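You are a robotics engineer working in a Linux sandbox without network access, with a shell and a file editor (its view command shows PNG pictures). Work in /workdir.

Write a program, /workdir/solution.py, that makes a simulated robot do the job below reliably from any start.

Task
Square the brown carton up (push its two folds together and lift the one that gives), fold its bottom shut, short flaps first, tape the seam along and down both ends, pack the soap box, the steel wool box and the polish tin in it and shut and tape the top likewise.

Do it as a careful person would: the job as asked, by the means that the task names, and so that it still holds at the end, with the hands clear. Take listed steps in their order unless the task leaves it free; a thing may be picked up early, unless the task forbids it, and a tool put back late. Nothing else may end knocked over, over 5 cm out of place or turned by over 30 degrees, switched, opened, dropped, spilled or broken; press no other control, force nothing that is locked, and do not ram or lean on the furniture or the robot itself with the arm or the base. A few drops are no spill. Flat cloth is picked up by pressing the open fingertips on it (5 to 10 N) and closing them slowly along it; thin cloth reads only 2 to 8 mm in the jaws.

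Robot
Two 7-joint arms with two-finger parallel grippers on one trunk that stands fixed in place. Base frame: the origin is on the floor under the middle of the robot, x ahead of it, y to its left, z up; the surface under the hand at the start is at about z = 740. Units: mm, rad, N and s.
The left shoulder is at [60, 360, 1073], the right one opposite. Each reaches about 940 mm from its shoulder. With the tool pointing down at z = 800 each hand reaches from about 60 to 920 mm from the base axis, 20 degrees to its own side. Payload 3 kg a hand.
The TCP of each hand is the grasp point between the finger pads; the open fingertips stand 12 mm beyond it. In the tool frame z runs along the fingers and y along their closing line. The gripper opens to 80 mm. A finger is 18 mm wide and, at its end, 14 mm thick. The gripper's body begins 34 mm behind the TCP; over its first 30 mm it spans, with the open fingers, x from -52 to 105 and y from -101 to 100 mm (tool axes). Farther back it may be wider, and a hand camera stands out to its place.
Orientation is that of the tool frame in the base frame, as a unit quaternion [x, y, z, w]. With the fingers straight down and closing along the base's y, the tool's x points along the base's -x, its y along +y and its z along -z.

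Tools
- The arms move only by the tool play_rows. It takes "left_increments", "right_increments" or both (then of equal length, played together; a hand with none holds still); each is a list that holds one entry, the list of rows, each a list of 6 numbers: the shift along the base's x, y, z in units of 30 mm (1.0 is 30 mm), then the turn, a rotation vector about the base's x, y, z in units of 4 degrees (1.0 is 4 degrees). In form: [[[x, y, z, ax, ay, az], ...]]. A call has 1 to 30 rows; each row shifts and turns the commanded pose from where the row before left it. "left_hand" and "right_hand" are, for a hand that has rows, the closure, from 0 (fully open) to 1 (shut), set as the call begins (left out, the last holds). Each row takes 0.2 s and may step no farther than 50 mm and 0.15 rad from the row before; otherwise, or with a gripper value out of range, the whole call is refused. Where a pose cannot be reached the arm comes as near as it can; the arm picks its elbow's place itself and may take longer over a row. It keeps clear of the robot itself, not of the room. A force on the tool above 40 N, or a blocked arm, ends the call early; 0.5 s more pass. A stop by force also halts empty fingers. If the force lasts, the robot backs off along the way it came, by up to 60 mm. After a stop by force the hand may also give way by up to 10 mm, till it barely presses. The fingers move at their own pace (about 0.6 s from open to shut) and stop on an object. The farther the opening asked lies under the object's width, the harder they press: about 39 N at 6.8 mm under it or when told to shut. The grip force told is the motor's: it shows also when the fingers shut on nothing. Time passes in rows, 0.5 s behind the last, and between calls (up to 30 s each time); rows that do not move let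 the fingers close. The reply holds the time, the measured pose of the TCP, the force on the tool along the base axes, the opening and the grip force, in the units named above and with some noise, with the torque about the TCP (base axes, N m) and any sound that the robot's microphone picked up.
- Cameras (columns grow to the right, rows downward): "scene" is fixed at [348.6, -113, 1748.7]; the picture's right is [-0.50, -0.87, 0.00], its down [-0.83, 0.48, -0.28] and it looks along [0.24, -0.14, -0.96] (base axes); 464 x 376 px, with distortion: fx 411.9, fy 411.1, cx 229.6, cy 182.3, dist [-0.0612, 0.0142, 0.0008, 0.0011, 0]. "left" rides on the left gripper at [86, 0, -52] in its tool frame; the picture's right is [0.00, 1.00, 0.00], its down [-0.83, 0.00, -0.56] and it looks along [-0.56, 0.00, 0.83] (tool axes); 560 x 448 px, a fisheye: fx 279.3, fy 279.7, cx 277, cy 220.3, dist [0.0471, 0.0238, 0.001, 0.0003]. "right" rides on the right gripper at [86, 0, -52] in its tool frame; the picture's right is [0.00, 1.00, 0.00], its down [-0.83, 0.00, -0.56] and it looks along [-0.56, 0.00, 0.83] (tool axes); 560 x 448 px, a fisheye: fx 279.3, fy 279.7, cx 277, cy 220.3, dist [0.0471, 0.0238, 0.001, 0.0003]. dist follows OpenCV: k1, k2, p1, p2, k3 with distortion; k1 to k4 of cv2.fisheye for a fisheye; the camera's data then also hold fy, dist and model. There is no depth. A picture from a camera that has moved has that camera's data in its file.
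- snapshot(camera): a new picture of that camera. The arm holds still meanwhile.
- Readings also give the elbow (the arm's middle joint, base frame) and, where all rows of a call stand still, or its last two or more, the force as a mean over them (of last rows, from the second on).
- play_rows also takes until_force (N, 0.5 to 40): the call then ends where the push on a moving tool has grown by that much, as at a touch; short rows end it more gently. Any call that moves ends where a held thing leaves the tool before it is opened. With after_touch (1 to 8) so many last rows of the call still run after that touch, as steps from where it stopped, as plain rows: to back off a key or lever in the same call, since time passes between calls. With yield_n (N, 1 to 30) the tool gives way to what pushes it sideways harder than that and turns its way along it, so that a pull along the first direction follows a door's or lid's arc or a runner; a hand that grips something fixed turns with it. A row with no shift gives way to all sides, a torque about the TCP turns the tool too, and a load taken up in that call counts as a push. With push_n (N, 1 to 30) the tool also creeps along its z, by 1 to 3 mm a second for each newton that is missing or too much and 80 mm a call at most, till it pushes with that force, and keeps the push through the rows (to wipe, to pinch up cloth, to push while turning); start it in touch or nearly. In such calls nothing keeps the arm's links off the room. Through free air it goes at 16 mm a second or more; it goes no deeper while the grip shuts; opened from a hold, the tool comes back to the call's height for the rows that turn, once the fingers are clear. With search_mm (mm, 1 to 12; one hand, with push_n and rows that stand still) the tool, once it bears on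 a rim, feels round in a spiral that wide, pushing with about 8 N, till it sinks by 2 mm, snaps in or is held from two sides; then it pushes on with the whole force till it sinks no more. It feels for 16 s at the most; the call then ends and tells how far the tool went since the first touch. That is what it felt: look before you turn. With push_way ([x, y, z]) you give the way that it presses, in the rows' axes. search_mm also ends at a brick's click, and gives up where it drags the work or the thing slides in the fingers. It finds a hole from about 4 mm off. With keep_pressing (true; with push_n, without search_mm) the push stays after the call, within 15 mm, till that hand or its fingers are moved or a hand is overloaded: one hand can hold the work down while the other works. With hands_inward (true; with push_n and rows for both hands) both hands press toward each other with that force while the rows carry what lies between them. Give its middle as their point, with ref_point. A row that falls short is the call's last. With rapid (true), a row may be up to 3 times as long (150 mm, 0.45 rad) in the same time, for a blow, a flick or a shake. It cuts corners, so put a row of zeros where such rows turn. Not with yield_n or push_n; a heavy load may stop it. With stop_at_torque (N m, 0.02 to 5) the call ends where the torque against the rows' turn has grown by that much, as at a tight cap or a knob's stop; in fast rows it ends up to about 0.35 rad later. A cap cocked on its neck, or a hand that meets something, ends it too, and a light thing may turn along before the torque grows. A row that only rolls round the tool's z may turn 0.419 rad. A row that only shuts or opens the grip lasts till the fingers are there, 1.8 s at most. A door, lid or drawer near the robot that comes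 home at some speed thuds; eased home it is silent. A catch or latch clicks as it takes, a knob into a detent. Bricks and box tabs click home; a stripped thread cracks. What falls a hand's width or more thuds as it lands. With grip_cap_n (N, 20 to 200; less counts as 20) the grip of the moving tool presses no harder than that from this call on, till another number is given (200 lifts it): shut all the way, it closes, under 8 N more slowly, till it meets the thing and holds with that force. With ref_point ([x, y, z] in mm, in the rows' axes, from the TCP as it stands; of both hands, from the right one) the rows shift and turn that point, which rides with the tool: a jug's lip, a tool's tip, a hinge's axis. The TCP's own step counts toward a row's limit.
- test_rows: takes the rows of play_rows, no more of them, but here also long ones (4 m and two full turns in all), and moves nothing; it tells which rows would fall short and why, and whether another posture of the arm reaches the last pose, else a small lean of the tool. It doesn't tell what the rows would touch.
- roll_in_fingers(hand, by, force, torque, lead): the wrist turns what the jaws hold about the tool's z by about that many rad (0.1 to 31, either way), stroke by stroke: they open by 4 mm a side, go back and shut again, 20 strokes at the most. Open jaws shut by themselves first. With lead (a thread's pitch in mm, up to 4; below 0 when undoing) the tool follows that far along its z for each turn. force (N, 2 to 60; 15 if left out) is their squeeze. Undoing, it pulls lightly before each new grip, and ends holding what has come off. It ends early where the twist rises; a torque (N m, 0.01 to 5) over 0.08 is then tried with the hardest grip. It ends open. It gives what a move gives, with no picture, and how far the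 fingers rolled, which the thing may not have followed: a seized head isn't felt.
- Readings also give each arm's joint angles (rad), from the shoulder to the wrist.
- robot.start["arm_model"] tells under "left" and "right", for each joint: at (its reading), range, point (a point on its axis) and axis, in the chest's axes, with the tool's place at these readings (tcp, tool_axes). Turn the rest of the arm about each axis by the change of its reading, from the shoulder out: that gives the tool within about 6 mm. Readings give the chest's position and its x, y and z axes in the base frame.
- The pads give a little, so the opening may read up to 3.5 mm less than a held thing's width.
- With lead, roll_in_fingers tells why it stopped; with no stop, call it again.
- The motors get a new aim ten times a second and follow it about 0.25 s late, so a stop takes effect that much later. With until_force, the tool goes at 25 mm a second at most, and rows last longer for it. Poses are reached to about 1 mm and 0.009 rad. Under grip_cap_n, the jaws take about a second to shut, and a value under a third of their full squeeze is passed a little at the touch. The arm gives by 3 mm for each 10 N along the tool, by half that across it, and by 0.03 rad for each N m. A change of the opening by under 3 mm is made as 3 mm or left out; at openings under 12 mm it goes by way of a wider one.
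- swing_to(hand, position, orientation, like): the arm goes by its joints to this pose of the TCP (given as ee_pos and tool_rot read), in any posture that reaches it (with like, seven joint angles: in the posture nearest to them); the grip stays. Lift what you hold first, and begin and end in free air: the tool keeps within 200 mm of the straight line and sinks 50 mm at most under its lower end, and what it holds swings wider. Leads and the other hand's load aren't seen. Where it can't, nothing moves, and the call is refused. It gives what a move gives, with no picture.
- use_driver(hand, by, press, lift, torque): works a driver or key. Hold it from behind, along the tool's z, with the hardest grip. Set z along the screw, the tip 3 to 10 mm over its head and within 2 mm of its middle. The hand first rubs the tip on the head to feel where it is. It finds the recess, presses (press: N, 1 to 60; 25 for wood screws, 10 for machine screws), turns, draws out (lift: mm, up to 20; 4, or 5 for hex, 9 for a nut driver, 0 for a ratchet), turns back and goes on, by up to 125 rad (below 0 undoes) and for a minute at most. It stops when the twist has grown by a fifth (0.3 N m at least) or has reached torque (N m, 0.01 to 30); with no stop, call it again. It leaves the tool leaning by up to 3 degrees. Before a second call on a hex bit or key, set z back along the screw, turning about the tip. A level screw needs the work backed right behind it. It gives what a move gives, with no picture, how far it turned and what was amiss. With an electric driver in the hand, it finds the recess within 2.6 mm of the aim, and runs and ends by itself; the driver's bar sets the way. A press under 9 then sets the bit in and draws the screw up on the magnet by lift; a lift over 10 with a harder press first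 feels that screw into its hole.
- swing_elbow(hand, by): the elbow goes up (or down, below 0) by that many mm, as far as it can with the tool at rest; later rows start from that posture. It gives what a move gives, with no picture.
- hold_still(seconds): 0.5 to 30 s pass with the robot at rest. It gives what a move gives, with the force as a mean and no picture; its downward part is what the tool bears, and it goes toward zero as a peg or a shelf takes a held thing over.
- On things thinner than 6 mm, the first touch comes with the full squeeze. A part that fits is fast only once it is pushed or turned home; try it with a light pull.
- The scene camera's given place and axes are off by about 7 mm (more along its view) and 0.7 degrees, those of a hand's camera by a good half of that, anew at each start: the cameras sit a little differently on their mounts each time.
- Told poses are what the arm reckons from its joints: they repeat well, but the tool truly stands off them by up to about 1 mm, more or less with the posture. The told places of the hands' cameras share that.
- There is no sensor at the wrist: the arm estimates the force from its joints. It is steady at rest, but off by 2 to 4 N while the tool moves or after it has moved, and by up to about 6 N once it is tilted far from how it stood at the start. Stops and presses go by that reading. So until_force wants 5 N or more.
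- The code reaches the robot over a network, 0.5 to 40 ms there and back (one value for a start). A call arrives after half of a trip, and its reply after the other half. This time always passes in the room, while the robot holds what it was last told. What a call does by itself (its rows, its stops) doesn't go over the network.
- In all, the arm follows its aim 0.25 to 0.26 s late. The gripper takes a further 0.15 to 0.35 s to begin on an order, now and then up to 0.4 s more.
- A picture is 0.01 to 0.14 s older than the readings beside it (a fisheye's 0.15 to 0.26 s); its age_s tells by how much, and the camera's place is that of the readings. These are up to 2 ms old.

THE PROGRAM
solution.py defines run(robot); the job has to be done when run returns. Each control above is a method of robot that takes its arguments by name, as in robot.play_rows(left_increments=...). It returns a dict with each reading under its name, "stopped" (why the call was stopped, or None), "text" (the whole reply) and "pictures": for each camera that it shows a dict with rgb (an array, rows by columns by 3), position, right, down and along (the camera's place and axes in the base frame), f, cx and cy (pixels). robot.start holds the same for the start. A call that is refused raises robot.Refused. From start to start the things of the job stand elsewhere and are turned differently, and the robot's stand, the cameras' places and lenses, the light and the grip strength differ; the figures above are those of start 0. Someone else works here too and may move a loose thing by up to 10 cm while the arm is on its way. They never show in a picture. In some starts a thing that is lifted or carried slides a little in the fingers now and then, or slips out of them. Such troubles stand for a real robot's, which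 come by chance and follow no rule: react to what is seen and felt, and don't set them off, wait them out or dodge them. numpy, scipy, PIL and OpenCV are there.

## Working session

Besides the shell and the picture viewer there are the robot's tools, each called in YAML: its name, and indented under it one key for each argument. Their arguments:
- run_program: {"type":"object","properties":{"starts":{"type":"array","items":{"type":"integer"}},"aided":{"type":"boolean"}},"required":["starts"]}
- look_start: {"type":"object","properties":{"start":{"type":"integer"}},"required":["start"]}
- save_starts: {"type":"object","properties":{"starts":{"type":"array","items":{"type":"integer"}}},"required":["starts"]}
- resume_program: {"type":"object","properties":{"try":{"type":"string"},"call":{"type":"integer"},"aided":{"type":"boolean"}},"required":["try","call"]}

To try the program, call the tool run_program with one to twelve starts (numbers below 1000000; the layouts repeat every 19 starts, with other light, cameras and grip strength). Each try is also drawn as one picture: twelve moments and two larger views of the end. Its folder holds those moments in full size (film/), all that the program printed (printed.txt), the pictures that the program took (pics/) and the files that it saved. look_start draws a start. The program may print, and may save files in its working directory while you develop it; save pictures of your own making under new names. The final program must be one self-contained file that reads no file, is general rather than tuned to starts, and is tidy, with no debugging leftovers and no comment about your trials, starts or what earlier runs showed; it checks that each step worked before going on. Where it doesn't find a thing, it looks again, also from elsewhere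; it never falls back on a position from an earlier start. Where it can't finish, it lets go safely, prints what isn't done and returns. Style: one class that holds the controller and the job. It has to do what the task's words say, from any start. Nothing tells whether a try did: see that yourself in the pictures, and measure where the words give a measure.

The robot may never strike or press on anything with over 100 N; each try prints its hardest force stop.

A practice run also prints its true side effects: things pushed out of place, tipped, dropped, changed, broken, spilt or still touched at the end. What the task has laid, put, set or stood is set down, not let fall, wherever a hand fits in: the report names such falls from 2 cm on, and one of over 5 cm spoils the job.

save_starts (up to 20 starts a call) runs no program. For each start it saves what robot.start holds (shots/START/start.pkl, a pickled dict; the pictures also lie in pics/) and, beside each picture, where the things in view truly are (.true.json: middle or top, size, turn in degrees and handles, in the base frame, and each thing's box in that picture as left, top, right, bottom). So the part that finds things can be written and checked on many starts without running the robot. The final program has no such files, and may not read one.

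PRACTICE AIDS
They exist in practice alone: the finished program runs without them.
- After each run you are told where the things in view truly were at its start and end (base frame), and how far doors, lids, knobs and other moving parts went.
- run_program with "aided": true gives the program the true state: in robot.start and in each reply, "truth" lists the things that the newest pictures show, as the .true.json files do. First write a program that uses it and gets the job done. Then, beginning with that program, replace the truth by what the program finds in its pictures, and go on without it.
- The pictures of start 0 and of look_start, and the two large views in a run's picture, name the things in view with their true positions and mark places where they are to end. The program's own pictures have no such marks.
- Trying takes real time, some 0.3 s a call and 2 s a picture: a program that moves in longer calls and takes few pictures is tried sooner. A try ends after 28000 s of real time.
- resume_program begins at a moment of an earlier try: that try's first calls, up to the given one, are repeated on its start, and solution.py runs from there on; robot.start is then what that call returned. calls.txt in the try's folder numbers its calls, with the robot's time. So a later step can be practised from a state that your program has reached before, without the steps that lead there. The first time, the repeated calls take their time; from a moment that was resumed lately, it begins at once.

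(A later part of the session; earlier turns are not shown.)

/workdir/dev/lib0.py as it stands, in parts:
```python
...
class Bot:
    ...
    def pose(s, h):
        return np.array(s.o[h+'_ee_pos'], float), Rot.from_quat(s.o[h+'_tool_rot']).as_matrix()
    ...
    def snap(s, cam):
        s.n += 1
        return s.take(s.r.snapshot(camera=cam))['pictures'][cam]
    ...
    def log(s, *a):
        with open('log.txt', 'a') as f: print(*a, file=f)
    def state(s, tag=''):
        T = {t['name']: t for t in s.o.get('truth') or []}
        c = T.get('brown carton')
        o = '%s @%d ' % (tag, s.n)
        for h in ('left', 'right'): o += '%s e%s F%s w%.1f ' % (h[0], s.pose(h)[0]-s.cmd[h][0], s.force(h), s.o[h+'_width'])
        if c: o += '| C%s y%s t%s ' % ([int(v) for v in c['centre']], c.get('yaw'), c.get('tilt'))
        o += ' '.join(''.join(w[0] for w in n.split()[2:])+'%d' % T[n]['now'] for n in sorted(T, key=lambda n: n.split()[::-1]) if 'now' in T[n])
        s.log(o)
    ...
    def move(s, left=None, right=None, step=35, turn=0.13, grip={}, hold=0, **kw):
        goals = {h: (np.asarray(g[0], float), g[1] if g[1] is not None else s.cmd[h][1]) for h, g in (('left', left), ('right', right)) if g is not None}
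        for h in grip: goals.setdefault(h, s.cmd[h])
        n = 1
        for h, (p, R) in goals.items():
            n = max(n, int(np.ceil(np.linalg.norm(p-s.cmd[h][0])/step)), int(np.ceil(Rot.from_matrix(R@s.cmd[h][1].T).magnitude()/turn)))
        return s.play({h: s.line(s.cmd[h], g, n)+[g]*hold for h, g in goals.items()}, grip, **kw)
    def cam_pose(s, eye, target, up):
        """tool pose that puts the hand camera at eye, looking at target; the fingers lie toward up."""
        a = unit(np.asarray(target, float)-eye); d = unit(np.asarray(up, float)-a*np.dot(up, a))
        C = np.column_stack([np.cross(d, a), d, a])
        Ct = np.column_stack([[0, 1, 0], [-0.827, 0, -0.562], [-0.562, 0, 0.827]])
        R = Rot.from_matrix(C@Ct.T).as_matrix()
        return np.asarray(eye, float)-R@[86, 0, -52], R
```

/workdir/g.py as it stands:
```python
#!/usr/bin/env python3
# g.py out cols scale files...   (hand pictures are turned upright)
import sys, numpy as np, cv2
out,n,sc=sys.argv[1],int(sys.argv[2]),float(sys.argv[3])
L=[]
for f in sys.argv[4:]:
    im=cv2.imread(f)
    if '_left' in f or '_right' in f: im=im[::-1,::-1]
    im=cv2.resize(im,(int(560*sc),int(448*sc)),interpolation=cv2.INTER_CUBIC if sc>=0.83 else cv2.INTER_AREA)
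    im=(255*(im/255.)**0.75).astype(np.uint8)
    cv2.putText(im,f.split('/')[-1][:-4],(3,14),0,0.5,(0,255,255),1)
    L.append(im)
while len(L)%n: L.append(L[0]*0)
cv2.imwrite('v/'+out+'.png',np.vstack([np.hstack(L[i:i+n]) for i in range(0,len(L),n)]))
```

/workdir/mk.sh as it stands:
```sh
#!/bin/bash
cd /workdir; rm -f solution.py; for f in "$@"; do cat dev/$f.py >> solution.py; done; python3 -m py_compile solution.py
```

View /workdir/start0/pics/000_scene.png

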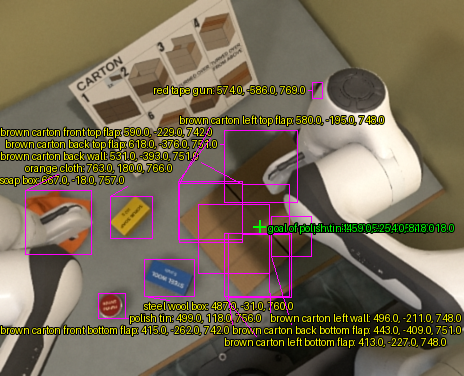

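```bash
cd /workdir && ls -la v | head -80; ls runs/002_start0/pics runs/003_start0/pics | head -60; cat runs/013_start9/log.txt | cut -c1-220
```

```text
total 5380
drwxr-xr-x 2 agent agent    4096 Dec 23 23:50 .
drwxr-xr-x 9 agent agent    4096 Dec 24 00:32 ..
-rw-r--r-- 1 agent agent 1827591 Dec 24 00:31 a.png
-rw-r--r-- 1 agent agent  905957 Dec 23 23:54 b.png
-rw-r--r-- 1 agent agent 1061294 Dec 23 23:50 c.png
-rw-r--r-- 1 agent agent 1692171 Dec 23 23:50 d.png
runs/002_start0/pics:
000_left.json
000_left.png
000_right.json
000_right.png
000_scene.json
000_scene.png
002_right.json
002_right.png
005_right.json
005_right.png
007_right.json
007_right.png
009_right.json
009_right.png
012_right.json
012_right.png
014_right.json
014_right.png
016_right.json
016_right.png
019_right.json
019_right.png
021_right.json
021_right.png
023_scene.json
023_scene.png

runs/003_start0/pics:
000_left.json
000_left.png
000_right.json
000_right.png
000_scene.json
000_scene.png
004_right.json
004_right.png
006_right.json
006_right.png
008_right.json
008_right.png
011_right.json
011_right.png
013_right.json
013_right.png
015_right.json
015_right.png
018_right.json
018_right.png
020_right.json
020_right.png
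above @ 2 rol [144.2  -0.1  50.2] F [ 3.1 -2.6 -4. ] [-0.22, -0.06, 0.47] LF [-3.   0.6 11. ] [502.0, -119.0, 866.0] -179.0 90 [90.3, 90.3] []
{'name': 'red tape gun', 'centre': [689.0, -196.0, 1113.0], 'size': [307.0, 125.0, 58.0], 'yaw': -1.0, 'tilt': 90, 'foot_top_z': [954.0, 1271.0], 'handles': [[664.0, -196.0, 1204.0]]}
go 137.5 -45 85 @ 4 rol [136.7   0.  -45.2] F [ 2.4 -3.4 -4. ] [-0.19, 0.0, 0.38] LF [-3.3  0.2 11.2] [502.0, -119.0, 866.0] -179.0 90 [90.3, 90.3] []
go 125.5 -45 85 @ 5 rol [126.2   0.3 -45.4] F [ 3.2 -3.9 -5.8] [0.31, -0.24, 0.48] LF [-2.9  0.6 11.1] [502.0, -119.0, 866.0] -179.0 90 [90.3, 90.3] []
   note@6: heard: rip
go 121.5 -45 85 @ 6 rol [125.5  -0.  -45.4] F [ 6.2 -3.2 -6.2] [0.22, -0.77, 0.58] LF [-3.2  0.5 11.1] [502.0, -119.0, 866.0] -179.0 90 [90.3, 90.3] []
go 117.5 -45 85 @ 7 rol [123.5  -0.2 -45. ] F [ 8.6 -3.  -3.5] [-0.08, -1.01, 0.66] LF [-4.1  0.5 11.4] [502.0, -119.0, 867.0] -179.0 90 [90.3, 90.3] []
   note@8: heard: rip
go 117.5 -25 85 @ 8 rol [122.8   0.1 -25.3] F [ 5.8 -3.1 -5.9] [0.03, -0.83, 0.28] LF [-4.3  0.3 11.3] [502.0, -119.0, 867.0] -179.0 90 [90.3, 90.3] []
   note@9: heard: rip
go 117.5 -5 85 @ 9 rol [122.6   0.   -5.5] F [ 7.2 -1.8 -6.7] [0.02, -0.93, 0.41] LF [-5.   0.5 11.4] [502.0, -119.0, 867.0] -179.0 90 [90.3, 90.3] []
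   note@10: heard: rip
go 115.5 2 85 @ 10 rol [121.1  -0.1   2.3] F [ 7.4 -2.2 -3.7] [-0.02, -0.93, 0.28] LF [-4.   0.  11.1] [502.0, -119.0, 866.0] -179.0 90 [90.3, 90.3] []
go 109.5 8 85 @ 11 rol [115.7  -0.5   8.4] F [ 7.9 -2.2 -3.2] [0.07, -1.05, 0.31] LF [-3.9  0.1 11.2] [502.0, -119.0, 866.0] -179.0 90 [90.3, 90.3] []
go 90 8 85 @ 12 rol [98.1 -0.6 10.1] F [ 7.4 -2.6 -0.3] [-0.1, -1.24, 0.35] LF [-4.1  0.2 11.1] [502.0, -119.0, 866.0] -179.0 90 [90.3, 90.3] []
go 60 8 80 @ 13 rol [62.4 -0.5 11.5] F [ 3.8 -3.7  3.4] [0.22, -0.66, 0.44] LF [-3.6  0.2 10.8] [502.0, -119.0, 866.0] -179.0 90 [90.3, 90.3] []
   note@15: heard: rip
go 20 8 80 @ 15 rol [22.  -1.9 11.9] F [ 3.9 -4.4  1.2] [0.32, -0.3, 0.45] LF [-3.7  0.1 10.7] [502.0, -119.0, 866.0] -179.0 90 [90.3, 90.3] []
left off @ 17 rol [22.1 -1.7 12.1] F [ 4.6 -3.3  2.9] [0.2, -0.33, 0.6] LF [-2.1 -0.6 -0.4] [502.0, -117.0, 866.0] -179.0 90 [90.3, 90.3] []
   note@18: heard: rip
left on @ 20 rol [21.7 -1.6 12.2] F [ 3.2 -3.2  2.5] [0.16, -0.44, 0.47] LF [-4.4 -2.7  8.8] [502.0, -117.0, 866.0] -179.0 90 [90.3, 90.3] []
   note@21: heard: rip, rip, rip
go -40 8 60 @ 21 rol [-39.3  -3.6   9.7] F [ 3.5 -3.4  0.3] [0.07, -0.26, 0.65] LF [-4.6 -2.1  8.6] [502.0, -116.0, 866.0] -179.0 90 [90.3, 90.3] []
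   note@22: right hand out of reach, approached as far as the arm can: row 19 (row 19: joint 4 at its end (1 is at the shoulder); short by 7.0 mm and 0.017 rad)
   note@22: heard: rip, rip, rip
go -105 8 40 @ 22 rol [-86.1  -3.8  12.1] F [ 0.8 -3.7  5.2] [0.12, -1.05, 0.31] LF [-3.3 -2.8  9.5] [502.0, -117.0, 866.0] -179.0 90 [90.3, 90.3] []
   note@23: right hand out of reach, approached as far as the arm can: row 2 (row 2: joint 4 at its end (1 is at the shoulder); short by 4.0 mm and 0.0 rad)
go -115.5 6 40 @ 23 rol [-86.6  -4.3  11.8] F [ 2.5 -1.4  3.3] [0.17, -1.09, 0.39] LF [-2.8 -2.5  9.5] [502.0, -117.0, 866.0] -179.0 90 [90.3, 90.3] []
   note@24: right hand out of reach, approached as far as the arm can: row 4 (row 4: joint 4 at its end (1 is at the shoulder); short by 4.0 mm and 0.0 rad)
go -120.5 -3 40 @ 24 rol [-88.6  -4.7   6.2] F [-0.6 -1.9  8. ] [0.0, -1.17, 0.14] LF [-2.6 -2.6  9.2] [502.0, -117.0, 866.0] -179.0 90 [90.3, 90.3] []
   note@25: heard: rip
go -120.5 -25 40 @ 25 rol [-86.7  -4.3 -14.5] F [-1.  -3.7  7.5] [-0.08, -1.48, 0.2] LF [-2.7 -2.4  9.4] [502.0, -117.0, 866.0] -179.0 90 [90.3, 90.3] []
   note@26: heard: rip, rip
go -120.5 -55 40 @ 26 rol [-84.2  -4.2 -42.3] F [-0.4 -3.4  7.8] [-0.06, -1.92, 0.28] LF [-2.9 -2.1  9.4] [502.0, -117.0, 866.0] -179.0 90 [90.3, 90.3] []
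```

View /workdir/runs/013_start9/film.png

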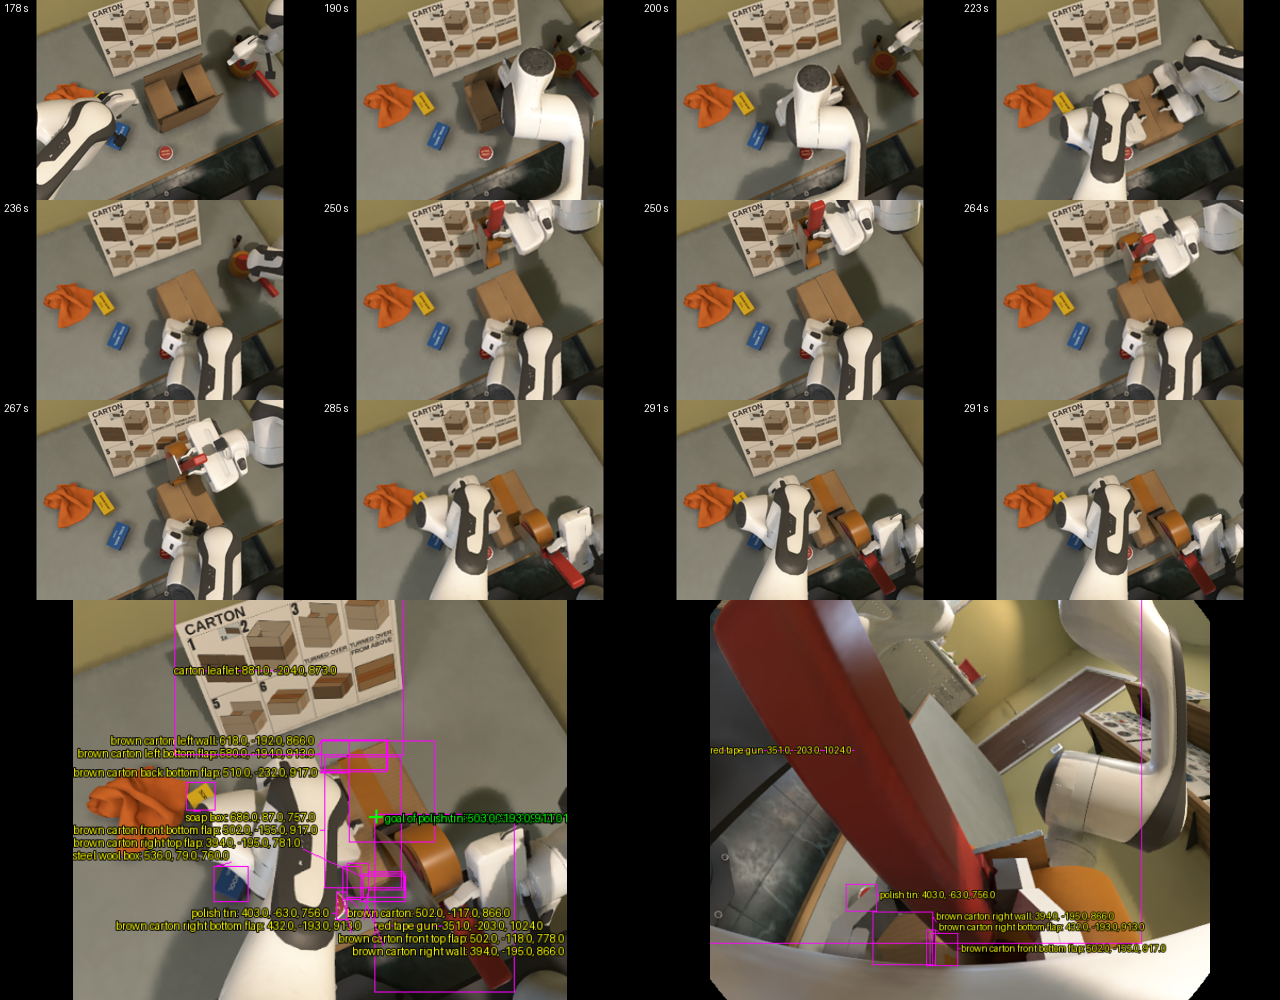

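```bash
cd /workdir && ./g.py a 5 0.55 $(for i in 0 1 3 5 7 9 11 13 17 18; do echo shots/$i/pics/000_scene.png; done) $(for i in 0 3 7 11 18; do echo shots/$i/pics/000_right.png; done) $(for i in 0 3 7 11 18; do echo shots/$i/pics/000_left.png; done); for r in 005 008 011 012; do echo == $r; sed -n '/^def run/,$p' runs/${r}_start9/solution.py; done
```

```text
== 005
def run(robot):
    b = Bot(robot)
    def tool(inw, tilt):
        t=np.radians(tilt); return frame(inw*np.sin(t)-Z*np.cos(t), x=-inw)
    tip = np.array([-9,0,12.])
    for zl,zr,tl,tr in [(1.5,9.5,15,15),(1.5,3,15,-5),(1,8,15,15),(1.5,2,0,0)]:
        c = b.truth['brown carton']; C = np.array(c['centre']); C[2]=740
        a = rot(Z, c['yaw'])@X
        RL, RR = tool(a,tl), tool(-a,tr)
        L = lambda s,z: (C+s*a+z*Z-RL@tip, RL); R = lambda s,z: (C+s*a+z*Z-RR@tip, RR)
        def st(t):
            o=t
            for h in ('left','right'):
                p,M=b.pose(h); p=p+M@tip-C; f=b.force(h); o+=' %s tip %.1f %.1f F %.1f %.1f'%(h[0],p@a,p[2],f@a,f[2])
            b.log(o,b.truth['brown carton left wall']['now'],b.truth['brown carton']['tilt'],b.truth['brown carton']['centre'][2],'@',b.n)
        b.log('----',zl,zr,tl,tr)
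        b.move(left=L(-118,30), right=R(270,30), grip={'left':45,'right':45}, hold=1)
        b.move(left=L(-118,-2), right=R(270,-2), step=5, hold=2); st('table')
        b.move(left=L(-118,zl), right=R(270,zr), step=5, hold=2); st('up')
        for d in (0,3,6):
            b.move(left=L(-110+d,zl), right=R(260-d,zr), step=2, hold=2); st('push%d'%d)
        ok=False
        for th in (3,5,8,12):
            t=np.radians(th)
            b.move(left=L(-110+d,zl), right=R(110+150*np.cos(t)-d,zr+150*(np.sin(t)-.035)), step=2, hold=2); st('arc%d'%th)
        if b.truth['brown carton left wall']['now']>5:
            for th,d in ((20,4),(30,3),(45,3),(60,2),(75,2),(90,2),(100,2)):
                t=np.radians(th)
                b.move(left=L(-110+d,zl), right=R(110+150*np.cos(t)-d,zr+150*(np.sin(t)-.035)), step=5, hold=2); st('arc%d'%th)
            b.snap('scene'); b.snap('right')
            ok=True
        b.move(left=b.cmd['left'], right=(b.cmd['right'][0]+a*25,RR), step=3, hold=2); st('rel')
        b.move(left=L(-125,40), right=(b.cmd['right'][0]+Z*40,RR), step=10, hold=2); st('rel')
        if ok: 
            b.snap('scene'); b.state()
            break
        b.sync('left'); b.sync('right')
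== 008
def run(robot):
    b = Bot(robot)
    c = b.truth['brown carton']; C = np.array(c['centre']); C[2]=818.5
    a = rot(Z, c['yaw'])@X; bb=np.cross(Z,a)
    beta=np.radians(30); 
    d = -Z*np.cos(np.radians(40))+bb*np.sin(np.radians(40))
    def hands(gap, M=np.eye(3), P=C, up=0):
        out={}
        for h,n in (('left',a),('right',-a)):
            R=frame(n*np.cos(beta)+d*np.sin(beta), x=d)
            p=-n*(113.5+gap)+5*Z-R@[-9,0,12]
            out[h]=(P+M@p+up*Z, M@R)
        return out
    b.move(**hands(30,up=110),grip={'left':70,'right':70},hold=1); b.state('above')
    b.move(**hands(15),hold=1); b.state('beside')
    b.move(**hands(-3),step=4,hold=2); b.state('squeeze')
    b.snap('scene')
    b.move(**hands(-3,up=30),step=8,hold=2); b.state('lift')
    def rotate(t0,t1):
        P=[hands(-3,rot(-a,t),C+Z*(30+50*np.sin(np.radians(min(t*2,90))))) for t in np.linspace(t0,t1,11)[1:]]
        b.play({h:[p[h] for p in P]+[P[-1][h]] for h in P[0]}); b.state('rot%d'%t1)
    rotate(0,45); rotate(45,90)
    M=rot(Z,23)@rot(-a,90); P=np.array([560,-190,740+126.])
    b.move(**hands(-3,M,P,up=15),step=8,turn=0.05,hold=2); b.state('over')
    b.move(**hands(-3,M,P,up=1),step=4,hold=2); b.state('down')
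    b.log([ (n[13:],t['centre'],t.get('pivot')) for n,t in b.truth.items() if 'flap' in n])
    b.move(**hands(15,M,P,up=1),step=4,hold=2); b.state('open')
    b.snap('scene')
    b.move(**hands(60,M,P,up=180),hold=2); b.state('open')
    b.snap('left'); b.snap('right'); b.snap('scene'); b.state()
    b.log([ (n[13:],t['centre'],t.get('pivot')) for n,t in b.truth.items() if 'flap' in n])
== 011
def run(robot):
    b = Bot(robot)
    P=np.array([558,-190,0.])
    def pose(n, half, zh, ang, r, beta, off=0):
        be=np.radians(beta); t=np.radians(ang)
        z=n*np.cos(be)-Z*np.sin(be); up=n*np.sin(be)+Z*np.cos(be)
        R=frame(z, x=-X)
        e=n*np.sin(t)+Z*np.cos(t); m=-n*np.cos(t)+Z*np.sin(t)
        c=P-n*half+zh*Z+e*r+m*(1.75+off+max(0,-14*up@m))
        return c-12*z-40*up, R
    def both(ang,r,off=0): return {h:pose(n,112,913,ang,r,np.interp(ang,[60,130],[45,58]),off) for h,n in (('left',-Y),('right',Y))}
    rr=lambda t: np.interp(t,[0,60,130],[45,42,38])
    def arc(t0,t1):
        Q=[both(t,rr(t)) for t in np.linspace(t0,t1,int(abs(t1-t0)/7)+2)[1:]]
        b.play({h:[p[h] for p in Q]+[Q[-1][h]]*2 for h in Q[0]}); b.state('arc%d'%t1)
    b.move(**both(0,100,40),grip={'left':80,'right':80},hold=1); b.state('above')
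    b.move(**both(0,45,3),hold=2); b.state('beside')
    arc(0,45); arc(45,90); arc(90,130); arc(130,138); arc(138,143); b.snap('scene'); arc(143,60)
    for w in (10,10,20):
        arc(60,143)
        b.move(**both(143,38),hold=w*5-1); b.state('held%d'%w); arc(143,60)
        if b.truth['brown carton left bottom flap']['now']>91: break
    b.move(**both(0,100,40),hold=1); b.state('above')
    b.move(**both(0,100,40),hold=59); b.state('above')
== 012
def run(robot):
    b = Bot(robot)
    P=np.array([558,-189,0.])
    R0=frame(-Z,x=-Y); p0=np.array([481,-189,975.])
    b.move(left=(b.cmd['left'][0]+[0,40,60],None),right=(b.cmd['right'][0]+[0,-60,40],None),grip={'left':40})
    b.move(left=(p0+50*Z,R0),hold=1); b.move(left=(p0,R0),step=15,hold=1)
    b.move(grip={'left':0},hold=4)
    b.move(left=(p0+20*Z,R0),step=8,hold=1)
    Q=np.array([500,-189,0.])
    b.play({'left':[(P+(Q-P)*t**3+rot(Z,-90*t)@(p0-P)+Z*(20+25*np.sin(np.pi*t)**.5),rot(Z,-90*t)@R0) for t in np.linspace(0,1,19)[1:]]})
    b.move(left=(b.cmd['left'][0]-20*Z,None),step=5,hold=1); b.move(grip={'left':40},hold=4); b.state('set')
    b.move(left=(b.cmd['left'][0]+50*Z,None),step=15)
    c=b.truth['brown carton']; P=np.array(c['centre'])-77*Y; P[2]=0
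    def pose(n, half, zh, ang, r, beta, off=0, s=0):
        be=np.radians(beta); t=np.radians(ang)
        R=frame(n*np.cos(be)-Z*np.sin(be), x=-Z)
        e=n*np.sin(t)+Z*np.cos(t); m=-n*np.cos(t)+Z*np.sin(t)
        c=P-n*half+zh*Z+e*r+m*(1.75+off)+s*X
        k=np.clip(-R[:,0]@m*8,-1,1)
        return c-R@[9*k,0,12]+m*9*(1-abs(k))*abs(R[:,0]@m), R
    def both(ang,r,off=0,s=0): return {h:pose(n,77,917,ang,r,35,off,s) for h,n in (('left',-Y),('right',Y))}
    def arc(t0,t1,off=-1):
        Q=[both(t,45,off) for t in np.linspace(t0,t1,int(abs(t1-t0)/7)+2)[1:]]
        o=b.play({h:[p[h] for p in Q]+[Q[-1][h]]*2 for h in Q[0]}); b.state('arc%d'%t1); assert not o['stopped']
    b.move(**both(0,120,50),grip={'left':40,'right':40},hold=1)
    b.move(**both(0,45,20)); b.move(**both(0,45,3),hold=2); b.state('beside')
    arc(0,25); arc(25,35); arc(35,50); arc(50,75); arc(75,90); arc(89,90,-4); arc(90,30); arc(30,90,-2)
    b.move(left=both(90,45,-2,-40)['left'],right=both(90,35,-2,30)['right'],step=8,hold=2); b.state('slide')
    d=unit([1,-1,0]); RH=frame(d*np.cos(np.radians(40))-Z*np.sin(np.radians(40)),x=-Z)
    H=lambda dz:(P-70*X+(918.75+dz)*Z-RH@[9,0,12],RH)
    b.move(left=H(-2),right=b.cmd['right'],step=6,hold=2); b.state('hold')
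    b.move(left=H(-5),right=b.cmd['right'],step=6,hold=2); b.state('press')
    b.move(left=b.cmd['left'],right=both(90,-60,50,30)['right'],step=15,hold=2); b.state('right off')
    b.snap('right'); b.snap('scene')
    g=b.truth['red tape gun']; G=np.array(g['centre']); M=rot(Z,g['yaw']); RG=M@DOWN; pg=G+M@[-45,-17,0]
    b.move(left=b.cmd['left'],right=(pg+[0,60,220],RG),grip={'right':50})
    b.move(left=b.cmd['left'],right=(pg+[0,0,60],RG),hold=1)
    b.move(left=b.cmd['left'],right=(pg,RG),step=12,hold=2); b.state('at gun')
    b.move(left=b.cmd['left'],grip={'right':0},hold=6); b.state('grip'); b.log(b.o['right_gripper_force'],b.o['right_moment'])
    b.snap('right')
    b.move(left=b.cmd['left'],right=(pg+100*Z,RG),step=12,hold=3); b.state('lift'); b.log(b.o['right_moment'],b.truth['red tape gun'])
    b.snap('right')
```

View /workdir/v/a.png

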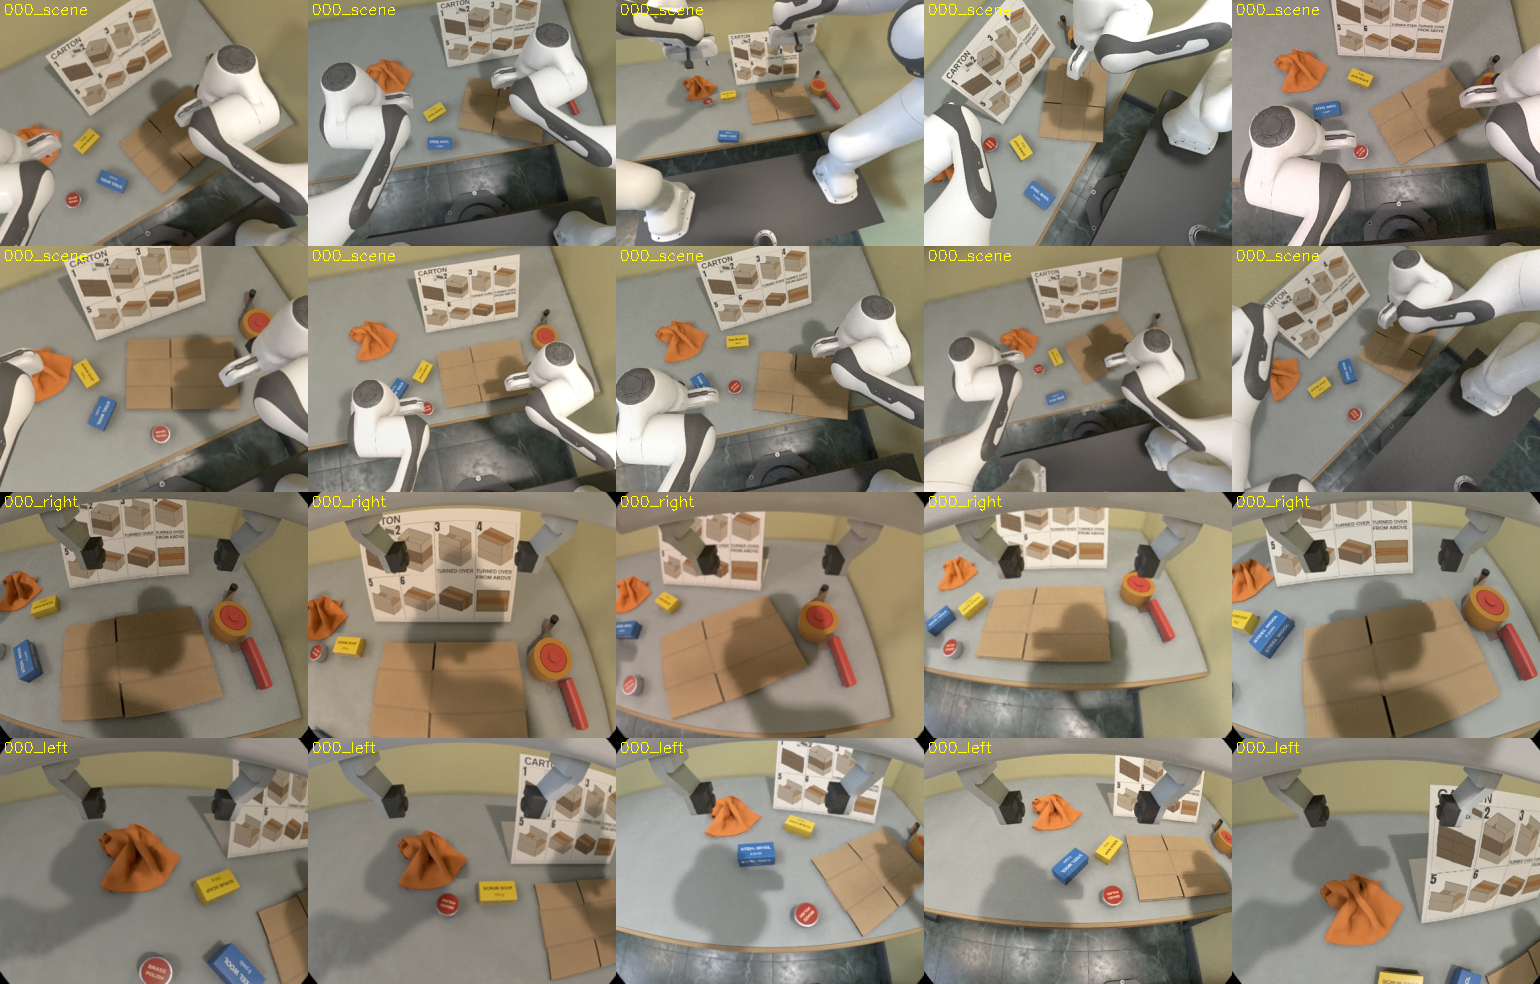

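```bash
cd /workdir && cat > dev/e1.py <<'EOF'
def run(robot):
    b = Bot(robot)
    V=[(([400,130,1130],[570,130,740],[1,0,0]),([400,-300,1130],[570,-300,740],[1,0,0])),
       (([470,230,1050],[680,50,740],[.5,-1,0]),([450,-130,1050],[660,-260,740],[.5,-1,0])),
       (([430,130,980],[800,-20,830],[1,0,-1]),([430,-270,980],[800,-170,830],[1,0,-1])),
       (([450,10,1050],[660,30,740],[.7,1,0]),([470,-370,1050],[680,-200,740],[.5,1,0]))]
    out=[]
    for l,r in V:
        b.move(left=b.cam_pose(*l),right=b.cam_pose(*r),step=45,turn=0.145,hold=1); b.state()
        out.append({h:b.snap(h) for h in ('left','right')})
        for h in ('left','right'): out[-1][h]['tool']=b.pose(h)
    out.append({'scene':b.snap('scene')})
    pickle.dump((out,b.truth),open('views.pkl','wb'))
    b.log(time.time(),b.o['t'])
EOF
./mk.sh lib0 e1
```

```text
(no output)
```

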